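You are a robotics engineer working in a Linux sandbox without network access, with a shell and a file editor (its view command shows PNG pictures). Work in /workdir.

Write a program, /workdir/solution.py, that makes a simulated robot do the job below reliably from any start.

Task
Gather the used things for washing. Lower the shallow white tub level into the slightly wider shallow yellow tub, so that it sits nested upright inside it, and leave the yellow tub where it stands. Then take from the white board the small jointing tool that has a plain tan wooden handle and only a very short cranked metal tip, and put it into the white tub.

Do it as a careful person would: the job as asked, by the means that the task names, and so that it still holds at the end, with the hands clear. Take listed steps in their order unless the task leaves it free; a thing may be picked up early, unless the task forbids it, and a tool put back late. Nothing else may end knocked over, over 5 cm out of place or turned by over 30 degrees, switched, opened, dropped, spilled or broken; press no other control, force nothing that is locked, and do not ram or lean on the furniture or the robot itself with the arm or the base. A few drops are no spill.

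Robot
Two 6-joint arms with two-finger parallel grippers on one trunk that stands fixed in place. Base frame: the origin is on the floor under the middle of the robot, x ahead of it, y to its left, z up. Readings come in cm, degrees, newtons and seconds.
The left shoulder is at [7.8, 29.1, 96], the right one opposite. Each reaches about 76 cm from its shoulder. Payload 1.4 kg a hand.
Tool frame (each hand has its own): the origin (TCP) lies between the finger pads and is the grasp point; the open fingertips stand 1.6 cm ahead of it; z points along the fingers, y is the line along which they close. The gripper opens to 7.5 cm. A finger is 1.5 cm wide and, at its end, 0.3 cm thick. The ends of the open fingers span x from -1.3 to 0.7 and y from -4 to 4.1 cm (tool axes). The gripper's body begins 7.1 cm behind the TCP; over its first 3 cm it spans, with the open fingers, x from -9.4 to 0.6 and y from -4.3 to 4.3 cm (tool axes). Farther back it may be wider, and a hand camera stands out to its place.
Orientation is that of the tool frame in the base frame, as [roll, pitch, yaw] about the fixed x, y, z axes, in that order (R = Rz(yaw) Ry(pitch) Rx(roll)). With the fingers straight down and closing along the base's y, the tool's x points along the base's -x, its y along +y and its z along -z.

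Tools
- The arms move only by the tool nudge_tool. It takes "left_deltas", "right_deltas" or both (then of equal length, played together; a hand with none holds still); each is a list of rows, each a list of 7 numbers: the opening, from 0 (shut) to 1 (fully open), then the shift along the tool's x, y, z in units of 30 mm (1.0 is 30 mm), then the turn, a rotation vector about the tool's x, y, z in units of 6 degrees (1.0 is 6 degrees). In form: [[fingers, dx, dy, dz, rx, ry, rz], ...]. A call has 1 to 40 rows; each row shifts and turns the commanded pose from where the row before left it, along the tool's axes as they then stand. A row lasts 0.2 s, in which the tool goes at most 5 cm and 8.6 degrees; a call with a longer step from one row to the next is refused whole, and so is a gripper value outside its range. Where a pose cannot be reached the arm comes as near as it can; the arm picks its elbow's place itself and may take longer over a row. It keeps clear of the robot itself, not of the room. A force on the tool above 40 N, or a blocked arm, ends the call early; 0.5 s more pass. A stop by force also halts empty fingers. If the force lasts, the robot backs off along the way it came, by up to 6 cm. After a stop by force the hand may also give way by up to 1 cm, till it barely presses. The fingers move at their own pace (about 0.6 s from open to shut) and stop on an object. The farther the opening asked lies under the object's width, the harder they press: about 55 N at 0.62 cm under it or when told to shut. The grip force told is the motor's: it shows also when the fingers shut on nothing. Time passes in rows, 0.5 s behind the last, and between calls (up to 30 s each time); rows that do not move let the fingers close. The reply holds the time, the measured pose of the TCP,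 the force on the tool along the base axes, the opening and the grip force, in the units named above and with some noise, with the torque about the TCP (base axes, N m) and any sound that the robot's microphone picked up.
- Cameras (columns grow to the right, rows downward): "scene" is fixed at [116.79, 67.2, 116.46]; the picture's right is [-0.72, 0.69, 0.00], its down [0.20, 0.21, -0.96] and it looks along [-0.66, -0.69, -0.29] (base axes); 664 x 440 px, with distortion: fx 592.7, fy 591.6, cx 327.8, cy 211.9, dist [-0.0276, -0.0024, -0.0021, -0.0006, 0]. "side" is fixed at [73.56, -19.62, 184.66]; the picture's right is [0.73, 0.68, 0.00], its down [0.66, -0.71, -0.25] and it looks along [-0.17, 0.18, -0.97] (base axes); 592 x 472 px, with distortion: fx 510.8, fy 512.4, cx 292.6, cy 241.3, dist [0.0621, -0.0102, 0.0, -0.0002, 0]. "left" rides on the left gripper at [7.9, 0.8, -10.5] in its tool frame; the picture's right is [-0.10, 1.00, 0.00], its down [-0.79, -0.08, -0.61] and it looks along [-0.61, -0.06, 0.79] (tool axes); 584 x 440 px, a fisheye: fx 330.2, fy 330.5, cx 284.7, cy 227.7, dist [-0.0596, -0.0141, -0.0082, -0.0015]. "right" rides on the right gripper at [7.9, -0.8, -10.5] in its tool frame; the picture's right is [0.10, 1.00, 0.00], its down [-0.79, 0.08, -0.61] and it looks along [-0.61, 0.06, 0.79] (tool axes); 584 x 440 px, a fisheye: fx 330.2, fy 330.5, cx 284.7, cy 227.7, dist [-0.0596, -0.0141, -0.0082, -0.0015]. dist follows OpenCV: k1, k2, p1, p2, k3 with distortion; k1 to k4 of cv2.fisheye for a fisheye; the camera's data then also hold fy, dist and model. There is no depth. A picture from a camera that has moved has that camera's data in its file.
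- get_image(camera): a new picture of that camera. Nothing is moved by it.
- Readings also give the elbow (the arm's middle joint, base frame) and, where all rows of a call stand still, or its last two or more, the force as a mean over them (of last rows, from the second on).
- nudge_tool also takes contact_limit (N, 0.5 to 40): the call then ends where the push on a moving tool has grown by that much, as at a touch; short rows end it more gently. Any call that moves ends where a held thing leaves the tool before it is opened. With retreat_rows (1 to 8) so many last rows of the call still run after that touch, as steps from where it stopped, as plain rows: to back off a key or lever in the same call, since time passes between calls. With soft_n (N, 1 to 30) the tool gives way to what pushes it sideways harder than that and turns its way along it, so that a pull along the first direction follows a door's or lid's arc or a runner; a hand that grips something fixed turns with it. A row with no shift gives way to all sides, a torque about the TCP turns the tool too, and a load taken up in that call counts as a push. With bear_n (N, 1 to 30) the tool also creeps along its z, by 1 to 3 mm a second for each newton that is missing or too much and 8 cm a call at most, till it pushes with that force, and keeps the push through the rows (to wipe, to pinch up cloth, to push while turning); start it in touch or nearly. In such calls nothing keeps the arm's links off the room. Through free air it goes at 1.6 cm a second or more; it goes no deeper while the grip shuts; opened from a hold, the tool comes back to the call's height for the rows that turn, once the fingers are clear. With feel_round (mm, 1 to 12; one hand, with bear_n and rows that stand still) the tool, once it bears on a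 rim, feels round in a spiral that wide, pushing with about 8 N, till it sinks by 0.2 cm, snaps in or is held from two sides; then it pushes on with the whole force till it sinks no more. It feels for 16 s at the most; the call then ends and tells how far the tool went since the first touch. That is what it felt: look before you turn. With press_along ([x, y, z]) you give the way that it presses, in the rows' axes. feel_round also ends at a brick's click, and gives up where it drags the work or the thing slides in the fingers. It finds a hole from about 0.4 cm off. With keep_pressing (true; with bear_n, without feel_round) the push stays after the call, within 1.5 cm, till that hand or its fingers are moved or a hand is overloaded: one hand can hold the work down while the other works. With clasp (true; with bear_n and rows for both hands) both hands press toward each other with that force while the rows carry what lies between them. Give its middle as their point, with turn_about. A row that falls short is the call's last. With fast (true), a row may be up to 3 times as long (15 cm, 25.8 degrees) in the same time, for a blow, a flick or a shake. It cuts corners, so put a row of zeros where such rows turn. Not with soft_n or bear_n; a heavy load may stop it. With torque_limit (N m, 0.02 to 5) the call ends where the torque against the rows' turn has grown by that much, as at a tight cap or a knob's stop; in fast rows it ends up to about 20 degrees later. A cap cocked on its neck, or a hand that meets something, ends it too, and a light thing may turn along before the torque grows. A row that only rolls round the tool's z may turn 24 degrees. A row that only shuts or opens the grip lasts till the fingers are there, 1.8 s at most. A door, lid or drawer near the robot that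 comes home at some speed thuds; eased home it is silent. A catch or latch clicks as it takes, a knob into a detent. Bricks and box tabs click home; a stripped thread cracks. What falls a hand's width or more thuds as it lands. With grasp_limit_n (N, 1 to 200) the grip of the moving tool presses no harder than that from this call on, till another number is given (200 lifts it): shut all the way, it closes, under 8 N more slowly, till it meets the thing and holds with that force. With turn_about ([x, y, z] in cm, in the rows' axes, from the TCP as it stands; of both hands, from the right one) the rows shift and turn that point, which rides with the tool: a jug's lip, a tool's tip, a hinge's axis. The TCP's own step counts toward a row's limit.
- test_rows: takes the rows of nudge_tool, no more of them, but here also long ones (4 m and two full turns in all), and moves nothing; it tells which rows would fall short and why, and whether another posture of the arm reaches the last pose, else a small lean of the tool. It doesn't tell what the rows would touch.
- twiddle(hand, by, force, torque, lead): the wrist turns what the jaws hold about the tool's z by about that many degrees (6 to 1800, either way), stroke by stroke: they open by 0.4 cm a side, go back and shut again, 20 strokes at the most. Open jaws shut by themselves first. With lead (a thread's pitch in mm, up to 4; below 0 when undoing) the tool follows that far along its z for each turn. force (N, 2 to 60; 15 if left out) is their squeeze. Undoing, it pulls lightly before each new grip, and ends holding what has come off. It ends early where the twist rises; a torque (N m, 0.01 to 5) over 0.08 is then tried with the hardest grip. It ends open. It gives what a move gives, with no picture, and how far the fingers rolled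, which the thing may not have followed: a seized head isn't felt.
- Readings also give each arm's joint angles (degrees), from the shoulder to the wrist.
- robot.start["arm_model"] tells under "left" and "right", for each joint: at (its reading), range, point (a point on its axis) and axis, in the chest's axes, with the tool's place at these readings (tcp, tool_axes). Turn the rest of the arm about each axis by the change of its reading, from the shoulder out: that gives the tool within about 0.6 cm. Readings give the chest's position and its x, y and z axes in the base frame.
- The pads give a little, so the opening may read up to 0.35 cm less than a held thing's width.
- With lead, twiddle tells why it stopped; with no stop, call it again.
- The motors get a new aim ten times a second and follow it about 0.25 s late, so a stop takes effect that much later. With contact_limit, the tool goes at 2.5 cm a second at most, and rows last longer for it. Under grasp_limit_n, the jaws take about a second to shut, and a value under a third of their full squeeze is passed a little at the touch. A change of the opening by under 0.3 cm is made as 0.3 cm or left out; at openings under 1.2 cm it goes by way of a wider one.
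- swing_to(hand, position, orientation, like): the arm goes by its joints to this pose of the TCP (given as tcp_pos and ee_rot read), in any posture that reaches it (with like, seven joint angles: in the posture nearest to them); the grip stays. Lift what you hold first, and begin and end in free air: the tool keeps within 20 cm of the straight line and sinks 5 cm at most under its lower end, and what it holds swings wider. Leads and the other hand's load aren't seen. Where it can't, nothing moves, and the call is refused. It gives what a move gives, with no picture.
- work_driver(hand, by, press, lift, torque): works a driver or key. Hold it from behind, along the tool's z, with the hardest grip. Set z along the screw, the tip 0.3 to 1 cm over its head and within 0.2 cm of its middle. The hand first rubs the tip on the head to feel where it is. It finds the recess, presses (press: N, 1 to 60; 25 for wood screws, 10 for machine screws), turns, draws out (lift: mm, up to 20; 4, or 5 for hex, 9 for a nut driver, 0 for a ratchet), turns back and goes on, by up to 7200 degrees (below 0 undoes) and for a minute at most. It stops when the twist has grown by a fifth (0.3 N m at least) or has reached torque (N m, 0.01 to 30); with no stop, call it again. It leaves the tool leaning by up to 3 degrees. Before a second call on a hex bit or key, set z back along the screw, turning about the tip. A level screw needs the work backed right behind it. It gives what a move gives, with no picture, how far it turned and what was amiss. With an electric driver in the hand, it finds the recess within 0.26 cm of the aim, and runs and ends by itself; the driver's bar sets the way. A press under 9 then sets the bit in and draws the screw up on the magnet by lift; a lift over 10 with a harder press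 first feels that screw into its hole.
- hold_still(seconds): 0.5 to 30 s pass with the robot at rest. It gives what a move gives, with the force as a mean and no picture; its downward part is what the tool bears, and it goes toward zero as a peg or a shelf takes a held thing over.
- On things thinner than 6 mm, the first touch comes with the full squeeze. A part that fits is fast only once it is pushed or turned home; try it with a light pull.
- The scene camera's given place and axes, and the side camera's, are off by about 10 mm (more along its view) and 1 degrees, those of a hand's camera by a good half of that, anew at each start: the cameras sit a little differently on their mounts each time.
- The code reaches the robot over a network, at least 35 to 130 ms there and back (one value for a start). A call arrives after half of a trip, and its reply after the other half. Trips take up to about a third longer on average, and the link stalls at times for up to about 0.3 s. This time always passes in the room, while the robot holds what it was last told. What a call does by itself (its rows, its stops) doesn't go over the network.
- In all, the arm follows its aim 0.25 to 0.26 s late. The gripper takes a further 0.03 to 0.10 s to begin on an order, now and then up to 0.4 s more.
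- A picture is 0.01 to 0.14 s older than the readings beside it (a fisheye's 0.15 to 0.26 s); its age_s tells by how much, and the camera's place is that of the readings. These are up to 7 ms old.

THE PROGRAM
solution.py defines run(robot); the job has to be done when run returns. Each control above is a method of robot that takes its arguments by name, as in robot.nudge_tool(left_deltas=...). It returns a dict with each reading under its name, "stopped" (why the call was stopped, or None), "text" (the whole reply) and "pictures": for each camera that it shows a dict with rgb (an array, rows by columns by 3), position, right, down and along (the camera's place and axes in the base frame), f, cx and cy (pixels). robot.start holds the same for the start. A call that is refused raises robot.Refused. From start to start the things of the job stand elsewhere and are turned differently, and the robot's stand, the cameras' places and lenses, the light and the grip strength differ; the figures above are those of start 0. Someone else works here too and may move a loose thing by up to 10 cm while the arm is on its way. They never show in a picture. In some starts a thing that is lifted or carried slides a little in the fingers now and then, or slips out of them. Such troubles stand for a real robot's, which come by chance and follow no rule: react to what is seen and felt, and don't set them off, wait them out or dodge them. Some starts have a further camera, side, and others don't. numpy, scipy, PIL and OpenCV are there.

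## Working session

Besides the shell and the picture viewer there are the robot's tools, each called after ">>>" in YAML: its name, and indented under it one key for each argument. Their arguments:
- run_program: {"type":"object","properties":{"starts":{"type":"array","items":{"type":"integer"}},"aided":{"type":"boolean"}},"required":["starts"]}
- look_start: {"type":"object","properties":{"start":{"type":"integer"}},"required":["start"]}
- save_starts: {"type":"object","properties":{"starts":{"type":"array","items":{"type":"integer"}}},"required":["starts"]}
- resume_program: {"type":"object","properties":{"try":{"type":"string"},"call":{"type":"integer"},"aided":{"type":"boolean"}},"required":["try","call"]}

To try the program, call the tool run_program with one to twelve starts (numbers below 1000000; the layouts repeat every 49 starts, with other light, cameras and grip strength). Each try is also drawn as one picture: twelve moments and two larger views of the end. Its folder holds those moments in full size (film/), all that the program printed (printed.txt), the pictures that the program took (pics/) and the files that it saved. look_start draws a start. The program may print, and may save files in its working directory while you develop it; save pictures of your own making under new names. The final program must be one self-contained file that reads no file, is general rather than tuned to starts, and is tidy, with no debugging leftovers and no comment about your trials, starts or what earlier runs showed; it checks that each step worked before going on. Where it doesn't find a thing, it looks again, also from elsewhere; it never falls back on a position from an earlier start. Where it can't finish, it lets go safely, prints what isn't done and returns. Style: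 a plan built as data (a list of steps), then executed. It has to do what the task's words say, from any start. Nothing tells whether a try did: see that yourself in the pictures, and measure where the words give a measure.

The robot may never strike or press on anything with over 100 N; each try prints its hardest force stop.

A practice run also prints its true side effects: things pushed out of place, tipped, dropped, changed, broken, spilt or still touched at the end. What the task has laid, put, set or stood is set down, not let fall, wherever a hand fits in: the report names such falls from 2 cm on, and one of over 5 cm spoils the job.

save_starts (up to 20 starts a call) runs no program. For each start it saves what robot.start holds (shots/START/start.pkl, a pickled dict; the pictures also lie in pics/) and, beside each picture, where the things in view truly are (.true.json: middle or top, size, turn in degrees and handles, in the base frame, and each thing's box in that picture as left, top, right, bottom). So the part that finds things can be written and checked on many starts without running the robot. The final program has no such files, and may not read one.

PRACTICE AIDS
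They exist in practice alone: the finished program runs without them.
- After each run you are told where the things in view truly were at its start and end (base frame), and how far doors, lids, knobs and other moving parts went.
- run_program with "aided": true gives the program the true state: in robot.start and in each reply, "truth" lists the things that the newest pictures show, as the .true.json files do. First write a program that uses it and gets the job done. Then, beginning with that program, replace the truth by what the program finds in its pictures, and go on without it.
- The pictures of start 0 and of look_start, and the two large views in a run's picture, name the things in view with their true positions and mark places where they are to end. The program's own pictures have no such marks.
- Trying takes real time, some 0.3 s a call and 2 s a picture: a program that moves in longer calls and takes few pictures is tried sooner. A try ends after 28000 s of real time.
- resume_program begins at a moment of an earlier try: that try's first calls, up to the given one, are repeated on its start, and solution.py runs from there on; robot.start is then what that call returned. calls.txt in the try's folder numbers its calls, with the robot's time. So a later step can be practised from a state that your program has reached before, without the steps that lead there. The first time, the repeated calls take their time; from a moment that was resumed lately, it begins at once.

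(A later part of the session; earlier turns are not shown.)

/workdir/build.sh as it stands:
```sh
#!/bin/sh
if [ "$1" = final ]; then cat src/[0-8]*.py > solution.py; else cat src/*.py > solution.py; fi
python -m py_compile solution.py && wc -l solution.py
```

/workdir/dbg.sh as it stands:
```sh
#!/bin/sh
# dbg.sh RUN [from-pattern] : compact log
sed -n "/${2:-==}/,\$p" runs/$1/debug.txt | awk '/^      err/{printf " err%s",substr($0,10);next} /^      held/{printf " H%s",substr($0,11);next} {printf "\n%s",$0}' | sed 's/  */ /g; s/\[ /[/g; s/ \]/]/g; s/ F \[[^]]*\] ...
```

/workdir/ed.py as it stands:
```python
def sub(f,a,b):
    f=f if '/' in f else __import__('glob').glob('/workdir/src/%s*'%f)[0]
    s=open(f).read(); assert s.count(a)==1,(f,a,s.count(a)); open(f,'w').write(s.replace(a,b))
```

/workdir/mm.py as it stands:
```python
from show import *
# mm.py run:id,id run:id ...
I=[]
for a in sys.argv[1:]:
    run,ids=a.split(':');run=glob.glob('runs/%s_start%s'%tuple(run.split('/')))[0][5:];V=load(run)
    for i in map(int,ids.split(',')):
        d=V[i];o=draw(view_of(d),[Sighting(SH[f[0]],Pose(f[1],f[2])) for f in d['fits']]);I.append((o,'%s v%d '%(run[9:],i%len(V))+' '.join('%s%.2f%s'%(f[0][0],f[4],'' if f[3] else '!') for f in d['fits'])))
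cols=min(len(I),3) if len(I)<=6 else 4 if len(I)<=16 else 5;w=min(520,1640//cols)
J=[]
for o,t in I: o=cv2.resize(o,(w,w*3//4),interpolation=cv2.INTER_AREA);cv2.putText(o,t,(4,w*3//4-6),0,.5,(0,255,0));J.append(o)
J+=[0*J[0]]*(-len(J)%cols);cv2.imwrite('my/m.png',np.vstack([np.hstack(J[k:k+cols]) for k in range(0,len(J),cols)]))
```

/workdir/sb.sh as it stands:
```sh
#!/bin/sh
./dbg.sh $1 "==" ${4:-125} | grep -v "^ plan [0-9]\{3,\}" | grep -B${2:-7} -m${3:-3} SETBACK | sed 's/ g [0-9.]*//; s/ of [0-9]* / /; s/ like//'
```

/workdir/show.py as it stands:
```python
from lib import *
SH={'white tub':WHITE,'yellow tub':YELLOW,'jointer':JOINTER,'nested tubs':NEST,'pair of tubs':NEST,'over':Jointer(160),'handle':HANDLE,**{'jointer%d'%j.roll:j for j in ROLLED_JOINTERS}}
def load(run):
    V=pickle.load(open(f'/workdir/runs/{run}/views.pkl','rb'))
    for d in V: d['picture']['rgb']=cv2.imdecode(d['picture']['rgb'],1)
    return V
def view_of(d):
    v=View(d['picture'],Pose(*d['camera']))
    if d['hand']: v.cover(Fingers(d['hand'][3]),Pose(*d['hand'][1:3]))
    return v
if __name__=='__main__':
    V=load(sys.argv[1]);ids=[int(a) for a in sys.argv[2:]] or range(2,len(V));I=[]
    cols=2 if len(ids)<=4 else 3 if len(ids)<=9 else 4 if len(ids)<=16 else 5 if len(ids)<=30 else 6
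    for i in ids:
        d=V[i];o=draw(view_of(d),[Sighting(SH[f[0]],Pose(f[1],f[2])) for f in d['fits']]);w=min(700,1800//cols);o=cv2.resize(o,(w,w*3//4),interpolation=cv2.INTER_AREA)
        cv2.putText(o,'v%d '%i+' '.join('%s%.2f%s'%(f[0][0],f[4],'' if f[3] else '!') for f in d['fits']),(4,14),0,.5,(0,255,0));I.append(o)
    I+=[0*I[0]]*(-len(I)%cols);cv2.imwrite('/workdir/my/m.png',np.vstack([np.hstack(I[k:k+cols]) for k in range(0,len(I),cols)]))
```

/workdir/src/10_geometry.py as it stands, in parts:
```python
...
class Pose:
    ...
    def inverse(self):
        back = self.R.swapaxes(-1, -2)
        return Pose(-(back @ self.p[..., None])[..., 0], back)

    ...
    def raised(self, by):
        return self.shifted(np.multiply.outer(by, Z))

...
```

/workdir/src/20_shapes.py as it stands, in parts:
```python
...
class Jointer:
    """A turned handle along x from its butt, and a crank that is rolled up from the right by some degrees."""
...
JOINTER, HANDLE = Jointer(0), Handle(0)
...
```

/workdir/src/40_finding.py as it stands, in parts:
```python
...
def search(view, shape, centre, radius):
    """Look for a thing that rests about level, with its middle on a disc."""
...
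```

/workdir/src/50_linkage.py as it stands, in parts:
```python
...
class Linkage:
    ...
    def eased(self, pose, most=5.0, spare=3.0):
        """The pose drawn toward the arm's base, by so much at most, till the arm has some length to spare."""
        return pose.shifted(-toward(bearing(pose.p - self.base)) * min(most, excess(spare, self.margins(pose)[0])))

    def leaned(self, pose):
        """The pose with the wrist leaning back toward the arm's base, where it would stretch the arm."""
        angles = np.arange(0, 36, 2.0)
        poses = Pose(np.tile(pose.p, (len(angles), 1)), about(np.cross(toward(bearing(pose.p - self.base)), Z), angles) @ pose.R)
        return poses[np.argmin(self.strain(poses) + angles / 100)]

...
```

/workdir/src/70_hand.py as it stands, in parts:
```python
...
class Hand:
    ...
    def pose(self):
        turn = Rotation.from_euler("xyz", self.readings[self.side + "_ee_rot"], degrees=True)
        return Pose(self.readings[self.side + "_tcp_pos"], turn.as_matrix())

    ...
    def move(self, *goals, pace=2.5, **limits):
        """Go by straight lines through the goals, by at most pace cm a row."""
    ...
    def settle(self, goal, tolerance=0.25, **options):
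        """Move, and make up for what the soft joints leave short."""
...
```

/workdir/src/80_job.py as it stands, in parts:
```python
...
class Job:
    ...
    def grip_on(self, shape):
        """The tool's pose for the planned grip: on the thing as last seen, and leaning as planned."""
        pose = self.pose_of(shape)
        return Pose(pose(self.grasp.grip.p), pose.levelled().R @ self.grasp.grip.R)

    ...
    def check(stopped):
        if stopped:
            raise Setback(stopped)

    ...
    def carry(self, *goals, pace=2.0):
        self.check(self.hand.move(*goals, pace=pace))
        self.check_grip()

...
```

View /workdir/my/m.png

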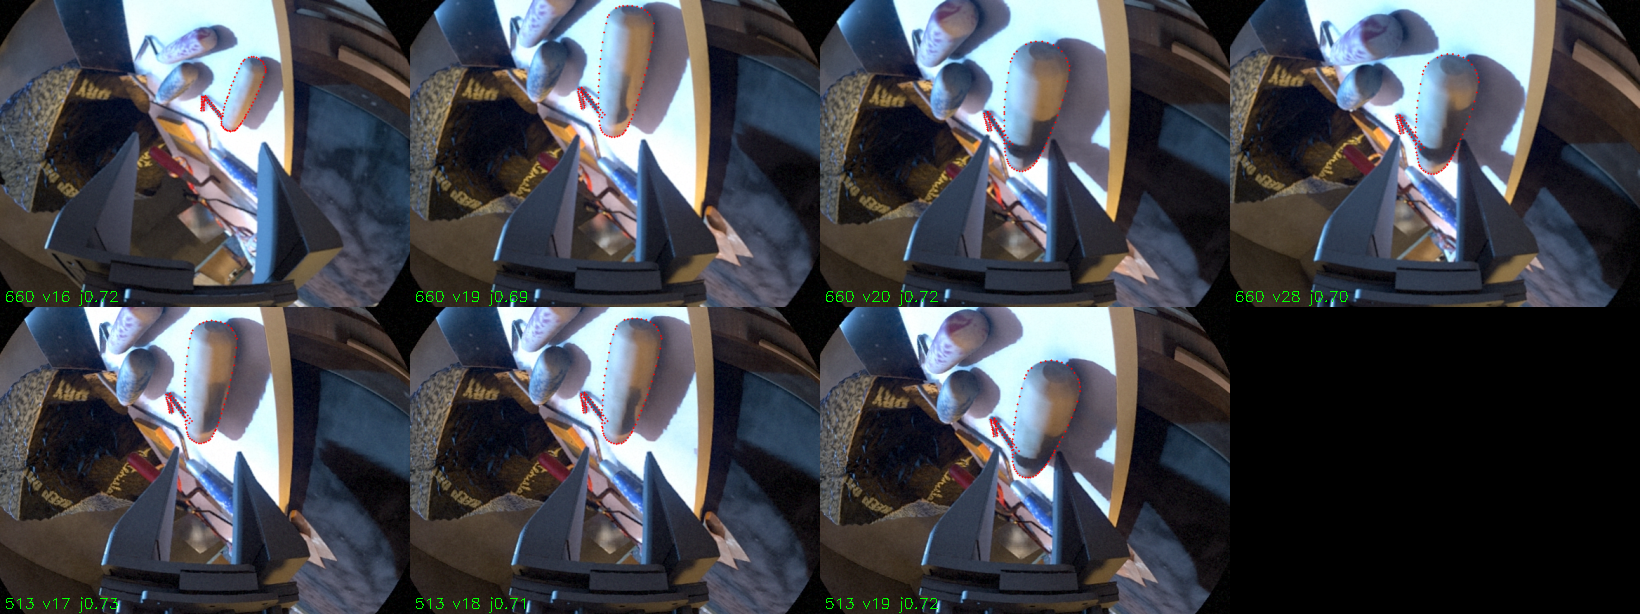

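```bash
cd /workdir && cat > g6.py <<'EOF'
import glob,re,sys,collections
D=collections.defaultdict(list)
for d in sorted(glob.glob('runs/0*_start*')):
    if int(d[5:8])<14: continue
    try: txt=open(d+'/debug.txt').read()
    except: continue
    s=int(d.split('start')[1]);o=''
    for k,blk in enumerate(txt.split('== pick up the jointer')[1:]):
        pick=blk.split('\n==')[0]; rest=blk[len(pick):].split('== see')[0].split('== find')[0]
        m=re.search(r' w ([\d.]+) g [3-9]\d\.',pick)
        if not m: continue
        good=float(m.group(1))>2.28
        o+=('L' if good else 'l') if 'left the tool' in pick else 'C' if 'left the tool' in rest else '.' if 'SETBACK' not in pick else 'x'
    if o: D[s%49].append('%d%s'%(s,o))
for k in sorted(D):
    if any(re.search('[LlC]',x) for x in D[k]): print(k,' '.join(D[k]))
print(sum(len(v) for v in D.values()))
EOF
python g6.py
```

```text
4 4..C. 151. 200.
8 8xC 8.. 155L. 204L. 547L. 596L.
11 11. 158L. 207.
13 13... 13.. 13LL.C.
14 112L.
18 18C. 165. 214.
23 23x 23L.. 121. 219. 268. 317. 366. 513. 562. 611l. 660LLllx
24 122C.
30 128LL.
32 32. 32. 32C.. 130. 179. 228. 277. 326. 375. 424. 522. 571. 620.
37 37. 135. 233C.
38 136Cx.
41 41C. 41.C. 139. 237. 531. 580.
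121
```

```bash
cd /workdir && for r in 029_start155 030_start204 032_start596; do ./dbg.sh $r "== pick up the jointer" 130 | grep -B3 -A1 -m1 " g 5[0-9]" ; ./dbg.sh $r "== pick up the jointer" 130 | grep -m1 "plan"; done; sed -n '60,66p' runs/032_start547/calls.txt; ls runs/032_start547/film; python mm.py 032/547:23,24,27,28,29,30
```

```text
 #67 t139 r n4 [59.5 -26 79.9] w 5.41 g 0.0 err [0.1 0 -0] 0.2 m 3.2 42
 v24 jointer OK of 3 like 0.43 sc 0.55 seen 0.68 [57.9 -26.6 79.2] [-4 3 17] mot 0.039
 v24 jointer NO of 8 like 0.27 sc 0.35 seen 0.92 [65.3 -26.8 78.4] [-0 4 50] mot 0.000
 #69 t144 r n2 [59.5 -26 79.9] w 2.45 g 57.2 
 #70 t146 r n4 [59.3 -26.1 83.1] w 0.0 g 33.2 stopped in row 6 (right hand): the held thing left the tool; the commanded pose is n
 plan 5.3 [8.6 18.7 -5.4 0.1 -1.3 97.1 46.7 -33.8 0.5 2.8]
 #65 t124 r n1 [59.9 -25.7 80.6] w 3.7 g 0.0 err [0.1 0.1 0.2] 0.5 m 3.1 44
 #66 t126 r n1 [59.9 -25.7 80.6] w 3.7 g 0.1 err [0.1 0.1 0.2] 0.4 m 3.1 44
 v23 jointer OK of 3 like 0.63 sc 0.68 seen 0.85 [57.6 -27 79.3] [-2 1 15] mot 0.012
 #68 t128 r n2 [59.8 -25.8 80.5] w 2.35 g 56.9 
 #69 t131 r n4 [59.4 -25.9 83.5] w 0.0 g 43.3 stopped in row 6 (right hand): the held thing left the tool; the commanded pose is n
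 plan 4.5 [9.2 14.4 -32 0.4 3.1 100.8 49.7 -11.8 0.4 2.8]
 v22 jointer NO of 8 like 0.41 sc 0.65 seen 0.86 [57.3 -26.8 79.4] [-0 -0 16] mot 0.007
 #65 t156 r n4 [59.8 -25.7 80.3] w 3.9 g 0.0 err [0.1 0 0.2] 0.3 m 4.4 50
 v23 jointer OK of 3 like 0.59 sc 0.68 seen 0.82 [57.5 -26.9 79.3] [-1 1 15] mot 0.026
 #67 t158 r n2 [59.9 -25.7 80.3] w 2.38 g 57.3 
 #68 t160 r n4 [59.7 -25.7 84.3] w 0.0 g 44.1 stopped in row 6 (right hand): the held thing left the tool; the commanded pose is n
 plan 5.6 [9.2 19.7 -21.2 0.4 0.6 106.9 46.5 -22.1 1.4 3.7]
60 146.0 s nudge_tool
61 147.2 s nudge_tool
62 147.3 s get_image
63 150.0 s nudge_tool
64 151.9 s nudge_tool
65 153.9 s nudge_tool
66 156.4 s nudge_tool
00_0s.png
01_14s.png
02_34s.png
03_46s.png
04_67s.png
05_87s.png
06_107s.png
07_133s.png
08_169s.png
09_193s.png
10_233s.png
11_266s.png
```

View /workdir/my/m.png

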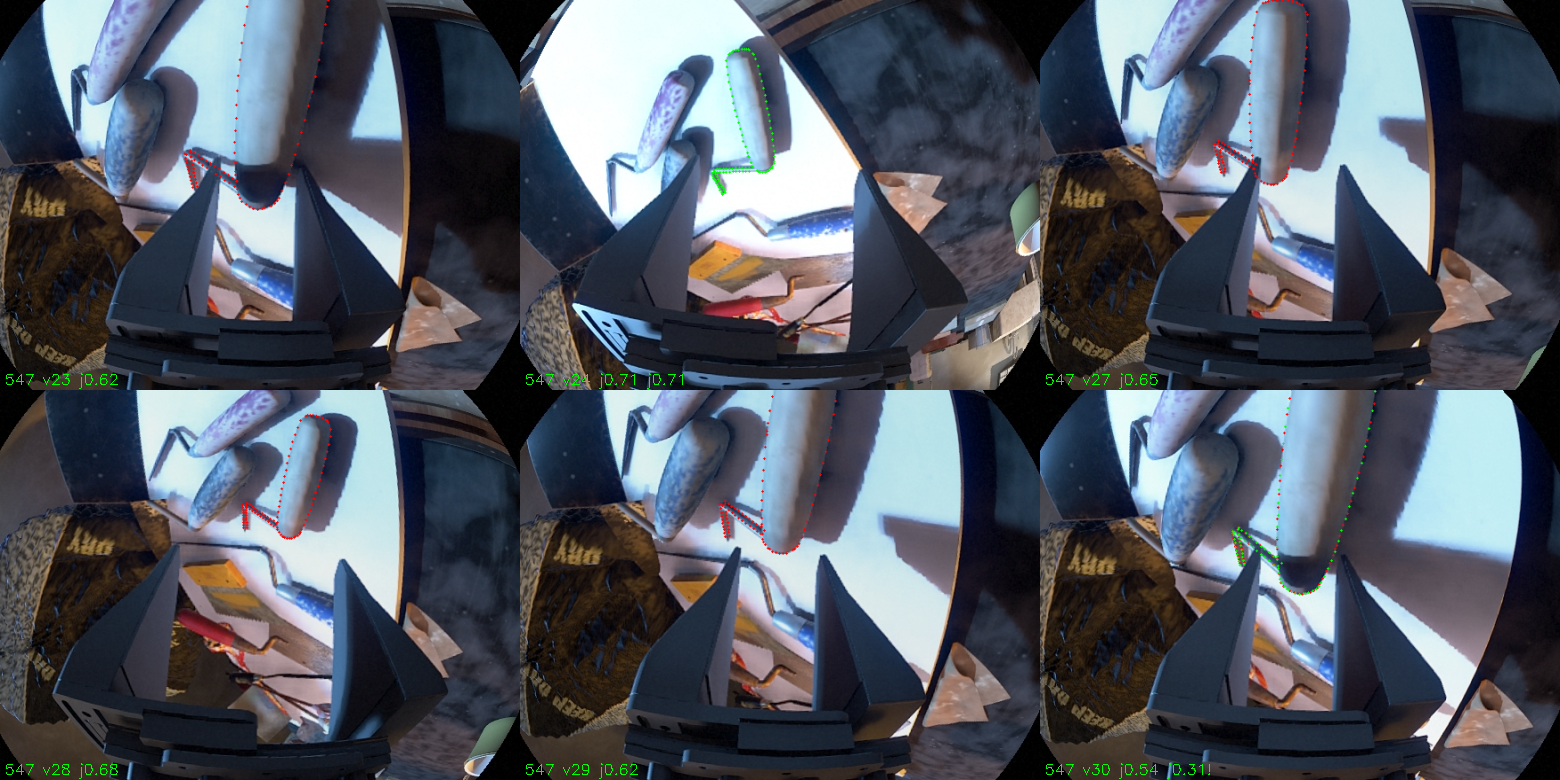

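```bash
cd /workdir && ./dbg.sh 032_start611 "== pick up the jointer" 135 | grep -v "^ plan [0-9]\{3,\}" | sed 's/ of [0-9]* / /; s/ like//' | head -75; grep -n "class Jointer" -A32 src/20_shapes.py; grep -n "class Fingers" -A40 src/20_shapes.py
```

```text
== pick up the jointer
 plan 4.5 [7.8 34.9 -38 0.8 0 15.1 30 16.4 0.4 0.7]
 #36 t102 r n13 [69.3 -28.5 87.1] w 7.49 g 0.0 err [0.3 0.2 0.1] 0.4 m 6.8 52
 v16 jointer OK 0.70 sc 0.72 seen 1.00 [74.5 -23.3 77.1] [4 4 60] mot 0.000
 #38 t106 r n9 [72.2 -21.5 80.2] w 3.6 g 0.0 err [-0.3 -0 -0.4] 0.9 m 3.7 52
 #39 t107 r n2 [72.6 -21.6 80.9] w 3.6 g 0.1 err [0.2 -0.1 0.3] 0.2 m 3.7 52
 #40 t108 r n1 [72.6 -21.5 80.8] w 3.6 g 0.0 err [0.2 0 0.2] 0.5 m 3.7 52
 v17 jointer OK 0.69 sc 0.67 seen 0.92 [75 -23.3 77.3] [4 4 60] mot 0.002
 #42 t111 r n6 [73.8 -21.9 78.9] w 3.6 g 0.1 stopped in row 6 (right hand): the force on the tool passed its limit at 40 N (the reading
SETBACK stopped in row 6 (right hand): the force on the tool passed its limit at 40 N (the readings are from after the stop); the comma
 #43 t113 r n3 [72.2 -21.1 81.7] w 3.6 g 0.1 ['stops so far: 1, the hardest at 40 N'] err [0.2 -0.1 0.2] 0.3 m 4.1 54
== find the jointer
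 plan 1.2 [32.7 29.7 1.3]
 plan 4.2 [45 41.4 -1.3]
 #44 t117 r n14 [62.5 -23.5 90.2] w 7.49 g 0.1 ['stops so far: 1, the hardest at 40 N'] err [-0.2 0.2 -0.6] 1.2 m 2.7 43
 v18 jointer OK 0.60 sc 0.56 seen 1.00 [74.7 -23.8 76.8] [5 2 63] mot 0.000
 v18 jointer OK 0.59 sc 0.56 seen 1.00 [74.7 -23.8 76.8] [5 2 63] mot 0.000
 plan 1.0 [30.6 29 1.4]
 plan 3.4 [45 37.4 -1.3]
 #46 t128 r n4 [61.2 -21.8 90.5] w 7.49 g 0.0 ['stops so far: 1, the hardest at 40 N'] err [-0.1 -0.2 -0.4] 1.0 m 2.7 40
 v19 jointer OK 0.59 sc 0.57 seen 1.00 [74.3 -23.6 76.9] [5 3 61] mot 0.000
 v19 jointer OK 0.57 sc 0.57 seen 1.00 [74.3 -23.6 76.9] [5 3 61] mot 0.000
== pick up the jointer
 plan 5.2 [6.9 34.6 -38 0.8 -0.1 16.9 30 20.3 0.3 0.8]
 #48 t144 r n13 [68.7 -29.7 86.5] w 7.49 g 0.1 ['stops so far: 1, the hardest at 40 N'] err [-0.4 0.2 -0.4] 0.8 m 6.7 50
 v20 jointer OK 0.69 sc 0.69 seen 1.00 [74.6 -23.3 77.1] [4 3 60] mot 0.000
 #50 t148 r n9 [71.8 -22.3 79.9] w 3.6 g 0.0 ['stops so far: 1, the hardest at 40 N'] err [-0.2 -0.1 -0.7] 1.2 m 4.1 53
 #51 t150 r n2 [72.1 -22.3 80.3] w 3.6 g 0.0 ['stops so far: 1, the hardest at 40 N'] err [0 -0 -0.4] 0.2 m 4.1 53
 #52 t151 r n1 [72.2 -22.3 80.7] w 3.6 g 0.0 ['stops so far: 1, the hardest at 40 N'] err [0.1 -0.1 0] 0.4 m 4.1 53
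 v21 jointer OK 0.69 sc 0.67 seen 1.00 [75.1 -23.2 77.3] [4 4 60] mot 0.002
 #54 t154 r n5 [74.6 -22.9 78.9] w 3.6 g 0.0 ['stops so far: 1, the hardest at 40 N'] err [0.3 0.3 0.6] 0.5 m 2.0 43
 #55 t156 r n2 [74.7 -23 78.9] w 3.6 g 0.0 ['stops so far: 1, the hardest at 40 N'] err [0.3 0.2 0.6] 0.9 m 2.0 43
 #56 t157 r n3 [74.6 -23.1 78.8] w 3.6 g 0.0 ['stops so far: 1, the hardest at 40 N'] err [0.2 0.1 0.6] 1.0 m 2.0 43
 v22 jointer OK 0.72 sc 0.71 seen 1.00 [75.4 -23.5 77.4] [4 4 60] mot 0.023
 #58 t160 r n2 [74.9 -23.1 79] w 2.14 g 51.5 ['stops so far: 1, the hardest at 40 N']
 #59 t161 r n4 [74.7 -22.9 79.4] w 0.0 g 39.4 stopped in row 3 (right hand): the held thing left the tool; the commanded pose is now th
SETBACK stopped in row 3 (right hand): the held thing left the tool; the commanded pose is now the measured one
 #60 t163 r n2 [74.6 -23 79.3] w 1.49 g 0.1 ['stops so far: 1, the hardest at 40 N']
 #61 t166 r n10 [72.8 -23.4 84.7] w 1.49 g 0.1 ['stops so far: 1, the hardest at 40 N'] err [0 0.2 0.2] 0.3 m 3.5 54
 #62 t167 r n3 [71 -22.6 87.9] w 1.49 g 0.0 ['stops so far: 1, the hardest at 40 N'] err [0.1 -0.2 0.6] 1.0 m 4.8 57
== find the jointer
 plan 1.2 [33.1 29.8 1.4]
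 plan 4.3 [45 41.8 -1.3]
 #63 t171 r n12 [62.9 -23.5 90.9] w 7.49 g 0.0 ['stops so far: 1, the hardest at 40 N'] err [0 0.3 0.1] 0.3 m 2.7 43
 v23 jointer OK 0.56 sc 0.56 seen 1.00 [76.6 -24.4 76.7] [5 3 62] mot 0.000
 v23 jointer150 OK 0.58 sc 0.53 seen 1.00 [76 -24.4 77.2] [-1 2 60] mot 0.000
 plan 1.1 [31.9 29.4 1.3]
 plan 3.7 [45 39.1 -1.3]
 #65 t181 r n4 [62 -22.2 90.7] w 7.49 g 0.0 ['stops so far: 1, the hardest at 40 N'] err [-0 -0.1 -0.1] 0.6 m 2.7 42
 v24 jointer NO 0.37 sc 0.46 seen 1.00 [102.2 -20.9 76.8] [-10 2 163] mot 0.000
 v24 jointer150 OK 0.57 sc 0.53 seen 1.00 [75.4 -24.1 77.5] [-3 4 57] mot 0.000
== pick up the jointer
 plan 3.6 [4.7 35.9 -38 0.3 -0.1 37.6 25 38.2 0.7 0.3]
 #67 t195 r n13 [68.9 -32 87.1] w 7.49 g 0.0 ['stops so far: 1, the hardest at 40 N'] err [-0.2 0.1 -0.1] 0.6 m 6.8 50
 v25 jointer150 NO 0.15 sc 0.18 seen 1.00 [76.3 -24.4 77.2] [-2 5 60] mot 0.000
 v25 jointer OK 0.50 sc 0.51 seen 1.00 [77.7 -22.4 76.1] [2 2 61] mot 0.000
 plan 13.0 [3.7 40 -38 1 -2.2 59 25 33.2 0.3 0.6]
 #69 t203 r n6 [70.1 -31.4 85.7] w 7.49 g 0.0 ['stops so far: 1, the hardest at 40 N'] err [-0.2 0.2 -0.2] 0.5 m 6.4 51
 v26 jointer OK 0.49 sc 0.49 seen 1.00 [77.8 -22.4 76.4] [3 3 61] mot 0.000
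 v26 jointer NO 0.28 sc 0.50 seen 1.00 [88.3 -12.2 77.6] [11 -5 176] mot 0.002
 #71 t210 r n9 [73.7 -24.2 79.6] w 3.7 g 0.0 ['stops so far: 1, the hardest at 40 N'] err [0 0 -0.4] 0.5 m 3.5 50
 #72 t212 r n2 [73.8 -24.3 79.7] w 3.7 g 0.0 ['stops so far: 1, the hardest at 40 N'] err [0 -0.1 -0.3] 0.2 m 3.5 50
 #73 t213 r n1 [73.9 -24.2 80.5] w 3.7 g 0.1 ['stops so far: 1, the hardest at 40 N'] err [0.2 0 0.5] 0.7 m 3.5 50
 v27 jointer OK 0.61 sc 0.61 seen 1.00 [77.3 -23.8 77.2] [5 4 62] mot 0.000
 #75 t216 r n2 [73.2 -25.4 81] w 3.7 g 0.1 ['stops so far: 1, the hardest at 40 N'] err [-0 0.2 0.2] 0.2 m 4.0 52
 #76 t217 r n2 [73.2 -25.8 80.8] w 3.7 g 0.1 ['stops so far: 1, the hardest at 40 N'] err [-0 -0.2 0] 0.2 m 4.0 52
 v28 jointer OK 0.58 sc 0.61 seen 1.00 [77.4 -24 77.3] [5 3 62] mot 0.000
 #78 t220 r n4 [75.5 -26.7 78.8] w 3.7 g 0.1 ['stops so far: 1, the hardest at 40 N'] err [0.3 0.2 0.6] 0.8 m 2.2 43
 #79 t221 r n2 [75.4 -26.9 78.8] w 3.7 g 0.1 ['stops so far: 1, the hardest at 40 N'] err [0.3 0 0.6] 1.1 m 2.2 43
 #80 t222 r n2 [75.4 -26.9 78.8] w 3.7 g 0.0 ['stops so far: 1, the hardest at 40 N'] err [0.3 0 0.6] 1.1 m 2.2 43
 v29 jointer OK 0.54 sc 0.65 seen 0.94 [77.6 -24.1 77.3] [5 3 62] mot 0.003
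 v29 jointer NO 0.11 sc 0.46 seen 0.87 [87.1 -15.3 76.4] [-13 8 -98] mot 0.006
 #82 t227 r n2 [75.3 -26.9 78.6] w 2.21 g 51.7 ['stops so far: 1, the hardest at 40 N']
 #83 t229 r n4 [74.7 -27.1 81.4] w 2.21 g 51.0 ['stops so far: 1, the hardest at 40 N'] err [-0.6 -0.2 -1.2] 2.4 m 3.4 51
91:class Jointer:
92-    """A turned handle along x from its butt, and a crank that is rolled up from the right by some degrees."""
93-    name = "jointer"
94-    STATIONS = np.array([0.0, 0.4, 1.0, 2.2, 4.0, 6.0, 8.0, 9.7, 10.9, 11.4])
95-    RADII = np.array([0.81, 1.04, 1.11, 1.2, 1.27, 1.28, 1.27, 1.19, 1.07, 0.81])
96-    RADIUS = RADII.max()
97-    CRANK = np.array([[11.85, 0.0, -0.14], [12.02, -5.41, -1.0], [15.61, -5.06, -0.95]])
98-    WIRE = 0.17
99-    middle = np.array([6.4, 0.0, 0.0])
100-
101-    def __init__(self, roll):
102-        self.roll, self.crank = roll, self.CRANK @ about(X, roll)
103-        ring = np.roll(Tub.RING, 1, axis=1)
104-        self.handle = np.vstack([X * s + ring * r for s, r in zip(self.STATIONS, self.RADII)])
105-        axis, wire = along_line([X * 0.4, X * 11.0], 10)[0], along_line(self.crank, 9)[0]
106-        self.balls = np.vstack([np.c_[axis, np.interp(axis[:, 0], self.STATIONS, self.RADII)],
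107-                                np.c_[np.vstack([wire, self.crank]), np.full(12, self.WIRE)]])
108-
109-    def pieces(self, eye):
110-        """The outlines of the handle, the shank and the tip."""
111-        elbow, corner, tip = self.crank
112-        points, directions = silhouette(self.handle, eye, 132)
113-        kept = (np.arange(132) % 3 == 0) | (abs(directions[:, 0]) < 0.8)        # closer together round the ends
114-        return [(points[kept], directions[kept]),
115-                rod_edges(*along_line([0.75 * elbow + 0.25 * corner, corner], 12), self.WIRE, eye),
116-                rod_edges(*along_line([corner, tip], 10), self.WIRE, eye)]
117-
118-    def outline(self, eye):
119-        return [np.vstack(part) for part in zip(*self.pieces(eye))]
120-
121-    def hulls(self):
122-        return [self.handle, self.crank[:2], self.crank[1:]]
123-
132:class Fingers:
133-    """Both fingers at a given opening, in the tool frame."""
134-    TIP = 1.6
135-    GAZE = np.array([-0.61, 0.0, 0.79])     # where the hand's camera looks
136-    BACK = np.array([[0.5, 0.28, 1.63], [0.51, 0.77, -1.16], [0.48, 1.59, -3.06], [0.54, 2.36, -5.07],
137-                     [0.2, 2.55, -5.8]])
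138-    CREASE = np.array([[0.43, -0.03, 1.6], [0.67, 0.37, -5.6]])
139-    FRONT = np.array([[-0.37, 0.02, 1.75], [-1.69, 0.0, 0.29], [-2.79, 0.1, -0.8], [-4.94, 0.22, -3.22]])
140-    BODY = np.array([[x, y, z] for x in (-9.4, 0.6) for y in np.linspace(-6.5, 6.5, 7) for z in (-5.8, -10.0)])
141-    FINGER_BALLS = np.array([[0.25, 0.15, 1.4, 0.22], [0.15, 0.3, 0.2, 0.35], [0.1, 0.4, -1.1, 0.45],
142-                             [0.0, 0.7, -2.5, 0.7], [-0.3, 1.0, -4.0, 1.0], [-0.6, 1.2, -5.5, 1.3],
143-                             [-0.3, 0.1, 1.4, 0.22], [-1.3, 0.2, 0.3, 0.3], [-2.4, 0.25, -0.8, 0.35],
144-                             [-3.5, 0.3, -2.0, 0.4], [-4.5, 0.4, -3.2, 0.5]])
145-    WRIST_BALLS = np.array([[x, y, -8.6, 1.6] for x in (-1.0, -4.4, -7.8) for y in (-4.0, 0.0, 4.0)]
146-                           + [[9.0, 0.0, -11.9, 2.0], [-4.4, 0.0, -14.0, 4.0], [-4.4, 0.0, -20.0, 4.0]])
147-    middle = np.zeros(3)
148-
149-    def __init__(self, opening):
150-        self.opening = opening
151-        centres, radii = self.FINGER_BALLS[:, :3], self.FINGER_BALLS[:, 3]
152-        self.balls = np.vstack([np.c_[finger, radii] for finger in self.both(centres)] + [self.WRIST_BALLS])
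153-
154-    def both(self, points):
155-        return [(np.asarray(points) + Y * self.opening / 2) * [1, side, 1] for side in (-1, 1)]
156-
157-    def lowest(self, pose):
158-        return (pose(self.balls[:, :3])[..., 2] - self.balls[:, 3]).min(-1)
159-
160-    def outline(self, eye):
161-        lines = ((self.BACK, 24), (self.CREASE, 10), (self.FRONT, 18), ([self.CREASE[0], self.BACK[0]], 2))
162-        parts = [along_line(line, count) for points, count in lines for line in self.both(points)]
163-        return [np.vstack(part) for part in zip(*parts)]
164-
165-    def hulls(self):
166-        tip = np.vstack([self.BACK[:2], self.CREASE[:1], self.FRONT[:3]])
167-        root = np.vstack([self.BACK[1:], self.CREASE[1:], self.FRONT[2:], [[-7.5, 0.3, -6.0]]])
168-        return self.both(tip) + self.both(root) + [self.BODY]
169-
170-
171-WHITE = Tub("white tub", rim=6.4, foot=5.64, height=6.3)
172-YELLOW = Tub("yellow tub", rim=7.03, foot=5.87, height=6.85)
```

```bash
cd /workdir && python - <<'EOF'
from ed import sub
sub('80','''        hand, found = self.hand, self.known[shape.name]
        in_hand = self.grasp.squared.inverse()
        if shape is JOINTER:
            in_hand = hand.pose.inverse() @ found.pose @ self.grasp.grip @ in_hand
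''','''        hand, found = self.hand, self.known[shape.name]
        in_hand = self.grasp.squared.inverse()
        if shape is JOINTER:
            self.bed_in()
            in_hand = hand.pose.inverse() @ found.pose @ self.grasp.grip @ in_hand
''')
sub('80','''    def take(self, shape, planner, other):''','''    def bed_in(self):
        """A finger that rests on the board keeps the hand high; nearly shut, the fingers sink round the handle."""
        hand = self.hand
        high = min(hand.pose.p[2] - self.grip_on(JOINTER).p[2], 0.8)
        if high > 0.2:
            hand.opening = 2 * Jointer.RADIUS + 0.2
            hand.move(hand.pose.raised(-high), pace=0.3)

    def take(self, shape, planner, other):''')
sub('80','''        self.carry(hand.pose.raised(2.0), hand.linkage.leaned(hand.pose.raised(4.0)))
''','''        nearer = hand.linkage.eased(hand.pose.raised(2.0), 2.0, spare=4.0)
        self.carry(nearer, hand.linkage.leaned(nearer.raised(2.0)), pace=1.2)
''')
sub('80','''                self.check(hand.settle(goal, pace=1.2))
                propped''','''                self.check(hand.settle(goal, pace=2.4 * tolerance))
                propped''')
EOF
python - <<'EOF'
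import sys; sys.path.insert(0,'/workdir')
from ed import sub
sub('80','''        for station, tolerance in ((hover, 0.5), (lambda pose: pose, 0.35)):''','''        for station, tolerance, pace in ((hover, 0.5, 1.2), (lambda pose: pose, 0.35, 0.8)):''')
sub('80','pace=2.4 * tolerance','pace=pace')
EOF
./build.sh; python -c "print([23+49*k for k in range(13,26)], [32+49*k for k in range(13,18)])"
```

```text
1514 solution.py
[660, 709, 758, 807, 856, 905, 954, 1003, 1052, 1101, 1150, 1199, 1248] [669, 718, 767, 816, 865]
```

>>> run_program:
  starts: [660,611,709,758,807,856,905,954,669,718,565,536]

```text
start 660: the program ran to its end; ended at 284 s after 110 calls; force stops 0; side effects: none; picture: runs/033_start660/film.png
truly, at the start (base frame, cm): adhesive tub middle [48.6, 24.2, 79.4], turned 132.0 degrees; mortar tub middle [39.5, -18.9, 79.7], turned 166.0 degrees; short jointer middle [77.4, -23.3, 79.2], turned 67.0 degrees
truly, at the end (base frame, cm): adhesive tub middle [39.1, -19.0, 80.7], turned 100.0 degrees; mortar tub middle [39.0, -18.9, 79.7], turned 164.0 degrees; short jointer middle [41.1, -19.4, 83.2], turned 33.0 degrees
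truly, parts that move: safety drawer slides from 0 (shut) to 330 (open) mm: 0 at the start, 0 to 0 on the way, 0 at the end; fixings drawer slides from 0 (shut) to 330 (open) mm: 0 at the start, 0 to 0 on the way, 0 at the end
Setback in 'pick up the jointer': stopped in row 6 (right hand): the held thing left the tool; the commanded pose is now the measured one
Setback in 'pick up the jointer': stopped in row 9 (right hand): the held thing left the tool; the commanded pose is now the measured one
Done: the tubs are nested and the jointer lies in the white one.
cpu 104 views 37

start 611: the program ran to its end; ended at 491 s after 154 calls; force stops 0; side effects: mortar tub tipped; adhesive tub tipped; mortar tub on the floor; adhesive tub on the floor; mortar tub was pushed out of place; adhesive tub was dropped, not set down; picture: runs/033_start611/film.png
truly, at the start (base frame, cm): adhesive tub middle [48.6, 24.2, 79.4], turned 132.0 degrees; mortar tub middle [39.5, -18.9, 79.7], turned 166.0 degrees; short jointer middle [77.4, -23.3, 79.2], turned 67.0 degrees
truly, at the end (base frame, cm): adhesive tub middle [10.5, 35.7, 3.2], turned 50.0 degrees; mortar tub middle [16.9, 46.3, 6.4], turned -58.0 degrees; short jointer middle [77.4, -23.3, 79.2], turned 67.0 degrees
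truly, parts that move: safety drawer slides from 0 (shut) to 330 (open) mm: 0 at the start, 0 to 0 on the way, 0 at the end; fixings drawer slides from 0 (shut) to 330 (open) mm: 0 at the start, 0 to 0 on the way, 0 at the end
Setback in 'see that it is nested': the white tub isn't seen in the yellow one
Setback in 'find the tubs': can't find the yellow tub
Setback in 'find the tubs': can't find the yellow tub
Setback in 'find the tubs': can't find the yellow tub
Not done: nest the white tub in the yellow one; put the jointer into the white tub
cpu 231 views 74

start 709: the program ran to its end; ended at 149 s after 59 calls; force stops 0; side effects: none; picture: runs/033_start709/film.png
truly, at the start (base frame, cm): adhesive tub middle [48.6, 24.2, 79.4], turned 132.0 degrees; mortar tub middle [39.5, -18.9, 79.7], turned 166.0 degrees; short jointer middle [77.4, -23.3, 79.2], turned 67.0 degrees
truly, at the end (base frame, cm): adhesive tub middle [39.2, -19.0, 80.7], turned 61.0 degrees; mortar tub middle [39.2, -19.0, 79.7], turned 165.0 degrees; short jointer middle [41.5, -19.3, 82.8], turned 41.0 degrees
truly, parts that move: safety drawer slides from 0 (shut) to 330 (open) mm: 0 at the start, 0 to 0 on the way, 0 at the end; fixings drawer slides from 0 (shut) to 330 (open) mm: 0 at the start, 0 to 0 on the way, 0 at the end
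Done: the tubs are nested and the jointer lies in the white one.
cpu 50 views 23

start 758: the program ran to its end; ended at 155 s after 60 calls; force stops 0; side effects: none; picture: runs/033_start758/film.png
truly, at the start (base frame, cm): adhesive tub middle [48.6, 24.2, 79.4], turned 132.0 degrees; mortar tub middle [39.5, -18.9, 79.7], turned 166.0 degrees; short jointer middle [77.4, -23.3, 79.2], turned 67.0 degrees
truly, at the end (base frame, cm): adhesive tub middle [39.0, -18.7, 80.7], turned 109.0 degrees; mortar tub middle [38.9, -18.7, 79.7], turned 169.0 degrees; short jointer middle [41.0, -19.2, 83.1], turned 25.0 degrees
truly, parts that move: safety drawer slides from 0 (shut) to 330 (open) mm: 0 at the start, 0 to 0 on the way, 0 at the end; fixings drawer slides from 0 (shut) to 330 (open) mm: 0 at the start, 0 to 0 on the way, 0 at the end
Done: the tubs are nested and the jointer lies in the white one.
cpu 50 views 23

start 807: the program ran to its end; ended at 184 s after 72 calls; force stops 0; side effects: none; picture: runs/033_start807/film.png
truly, at the start (base frame, cm): adhesive tub middle [48.6, 24.2, 79.4], turned 132.0 degrees; mortar tub middle [39.5, -18.9, 79.7], turned 166.0 degrees; short jointer middle [77.4, -23.3, 79.2], turned 67.0 degrees
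truly, at the end (base frame, cm): adhesive tub middle [39.0, -18.8, 80.7], turned 64.0 degrees; mortar tub middle [38.8, -18.9, 79.7], turned 165.0 degrees; short jointer middle [41.3, -19.0, 82.6], turned 37.0 degrees
truly, parts that move: safety drawer slides from 0 (shut) to 330 (open) mm: 0 at the start, 0 to 0 on the way, 0 at the end; fixings drawer slides from 0 (shut) to 330 (open) mm: 0 at the start, 0 to 0 on the way, 0 at the end
Done: the tubs are nested and the jointer lies in the white one.
cpu 57 views 26

start 856: the program ran to its end; ended at 182 s after 74 calls; force stops 0; side effects: none; picture: runs/033_start856/film.png
truly, at the start (base frame, cm): adhesive tub middle [48.6, 24.2, 79.4], turned 132.0 degrees; mortar tub middle [39.5, -18.9, 79.7], turned 166.0 degrees; short jointer middle [77.4, -23.3, 79.2], turned 67.0 degrees
truly, at the end (base frame, cm): adhesive tub middle [39.3, -18.5, 80.7], turned 104.0 degrees; mortar tub middle [39.3, -18.4, 79.7], turned 165.0 degrees; short jointer middle [41.6, -20.2, 82.9], turned 21.0 degrees
truly, parts that move: safety drawer slides from 0 (shut) to 330 (open) mm: 0 at the start, 0 to 0 on the way, 0 at the end; fixings drawer slides from 0 (shut) to 330 (open) mm: 0 at the start, 0 to 0 on the way, 0 at the end
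Done: the tubs are nested and the jointer lies in the white one.
cpu 62 views 27

start 905: the program ran to its end; ended at 317 s after 108 calls; force stops 0; side effects: none; picture: runs/033_start905/film.png
truly, at the start (base frame, cm): adhesive tub middle [48.6, 24.2, 79.4], turned 132.0 degrees; mortar tub middle [39.5, -18.9, 79.7], turned 166.0 degrees; short jointer middle [77.4, -23.3, 79.2], turned 67.0 degrees
truly, at the end (base frame, cm): adhesive tub middle [38.7, -18.9, 80.7], turned 66.0 degrees; mortar tub middle [38.6, -18.9, 79.7], turned 167.0 degrees; short jointer middle [40.9, -20.3, 82.5], turned 17.0 degrees
truly, parts that move: safety drawer slides from 0 (shut) to 330 (open) mm: 0 at the start, 0 to 0 on the way, 0 at the end; fixings drawer slides from 0 (shut) to 330 (open) mm: 0 at the start, 0 to 0 on the way, 0 at the end
Setback in 'lay it into the white tub': the jointer isn't seen in the hand
Setback in 'see that it lies in the tub': the white tub still looks empty
Setback in 'pick up the jointer': the jointer isn't in sight where it was
Done: the tubs are nested and the jointer lies in the white one.
cpu 141 views 40

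start 954: the program ran to its end; ended at 161 s after 64 calls; force stops 0; side effects: none; picture: runs/033_start954/film.png
truly, at the start (base frame, cm): adhesive tub middle [48.6, 24.2, 79.4], turned 132.0 degrees; mortar tub middle [39.5, -18.9, 79.7], turned 166.0 degrees; short jointer middle [77.4, -23.3, 79.2], turned 67.0 degrees
truly, at the end (base frame, cm): adhesive tub middle [39.4, -18.5, 80.7], turned 104.0 degrees; mortar tub middle [39.3, -18.6, 79.7], turned 166.0 degrees; short jointer middle [41.6, -18.9, 82.7], turned 35.0 degrees
truly, parts that move: safety drawer slides from 0 (shut) to 330 (open) mm: 0 at the start, 0 to 0 on the way, 0 at the end; fixings drawer slides from 0 (shut) to 330 (open) mm: 0 at the start, 0 to 0 on the way, 0 at the end
Done: the tubs are nested and the jointer lies in the white one.
cpu 55 views 24

start 669: the program ran to its end; ended at 172 s after 67 calls; force stops 0; side effects: none; picture: runs/033_start669/film.png
truly, at the start (base frame, cm): adhesive tub middle [53.3, 26.2, 79.4], turned 130.0 degrees; mortar tub middle [38.8, -6.3, 79.7], turned -114.0 degrees; short jointer middle [77.4, -33.3, 79.2], turned 67.0 degrees
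truly, at the end (base frame, cm): adhesive tub middle [38.7, -6.3, 80.7], turned 83.0 degrees; mortar tub middle [38.6, -6.3, 79.7], turned -114.0 degrees; short jointer middle [40.9, -5.5, 82.8], turned 62.0 degrees
truly, parts that move: safety drawer slides from 0 (shut) to 330 (open) mm: 0 at the start, 0 to 0 on the way, 0 at the end; fixings drawer slides from 0 (shut) to 330 (open) mm: 0 at the start, 0 to 0 on the way, 0 at the end
Done: the tubs are nested and the jointer lies in the white one.
cpu 62 views 26

start 718: the program ran to its end; ended at 183 s after 68 calls; force stops 0; side effects: none; picture: runs/033_start718/film.png
truly, at the start (base frame, cm): adhesive tub middle [53.3, 26.2, 79.4], turned 130.0 degrees; mortar tub middle [38.8, -6.3, 79.7], turned -114.0 degrees; short jointer middle [77.4, -33.3, 79.2], turned 67.0 degrees
truly, at the end (base frame, cm): adhesive tub middle [38.6, -6.3, 80.7], turned 82.0 degrees; mortar tub middle [38.5, -6.4, 79.7], turned -114.0 degrees; short jointer middle [40.9, -5.7, 82.6], turned 59.0 degrees
truly, parts that move: safety drawer slides from 0 (shut) to 330 (open) mm: 0 at the start, 0 to 0 on the way, 0 at the end; fixings drawer slides from 0 (shut) to 330 (open) mm: 0 at the start, 0 to 0 on the way, 0 at the end
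Done: the tubs are nested and the jointer lies in the white one.
cpu 69 views 27

start 565: the program ran to its end; ended at 172 s after 63 calls; force stops 0; side effects: none; picture: runs/033_start565/film.png
truly, at the start (base frame, cm): adhesive tub middle [45.6, 28.6, 79.4], turned -89.0 degrees; mortar tub middle [46.6, -10.6, 79.7], turned -88.0 degrees; short jointer middle [72.4, -38.3, 79.2], turned 67.0 degrees; tan rag middle [61.3, -16.4, 76.5], its own corners [[63.8, -7.2, 76.9], [55.9, -19.4, 76.3], [64.0, -25.2, 76.7], [56.0, -13.2, 76.3]], 62% lying open; safety drawer middle [48.5, -8.2, 63.4], slid to 0.0 (shut 0.0, open 33.0)
truly, at the end (base frame, cm): adhesive tub middle [46.3, -10.8, 80.7], turned -144.0 degrees; mortar tub middle [46.2, -10.9, 79.7], turned -88.0 degrees; short jointer middle [49.1, -10.7, 82.6], turned 55.0 degrees
truly, parts that move: safety drawer slides from 0 (shut) to 330 (open) mm: 0 at the start, 0 to 0 on the way, 0 at the end; fixings drawer slides from 0 (shut) to 330 (open) mm: 0 at the start, 0 to 0 on the way, 0 at the end
Done: the tubs are nested and the jointer lies in the white one.
cpu 66 views 25

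start 536: the program ran to its end; ended at 211 s after 83 calls; force stops 0; side effects: none; picture: runs/033_start536/film.png
truly, at the start (base frame, cm): adhesive tub middle [43.6, 18.2, 79.4], turned 63.0 degrees; mortar tub middle [34.7, -17.4, 79.7], turned 163.0 degrees; short jointer middle [72.4, -28.3, 79.2], turned 67.0 degrees; tan rag middle [61.3, -6.4, 76.5], its own corners [[63.8, 2.8, 76.9], [55.9, -9.4, 76.3], [64.0, -15.2, 76.7], [56.0, -3.2, 76.3]], 62% lying open; fixings drawer middle [48.5, 49.2, 63.4], slid to 0.0 (shut 0.0, open 33.0)
truly, at the end (base frame, cm): adhesive tub middle [34.4, -17.5, 80.7], turned 27.0 degrees; mortar tub middle [34.4, -17.4, 79.7], turned 165.0 degrees; short jointer middle [36.3, -18.1, 83.1], turned 27.0 degrees
truly, parts that move: fixings drawer slides from 0 (shut) to 330 (open) mm: 0 at the start, 0 to 0 on the way, 0 at the end; safety drawer slides from 0 (shut) to 330 (open) mm: 0 at the start, 0 to 0 on the way, 0 at the end
Setback in 'lower it into the yellow tub': stopped in row 8 (left hand): the held thing left the tool; the commanded pose is now the measured one
Setback in 'see that it is nested': the white tub isn't seen in the yellow one
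Done: the tubs are nested and the jointer lies in the white one.
cpu 71 views 33
```

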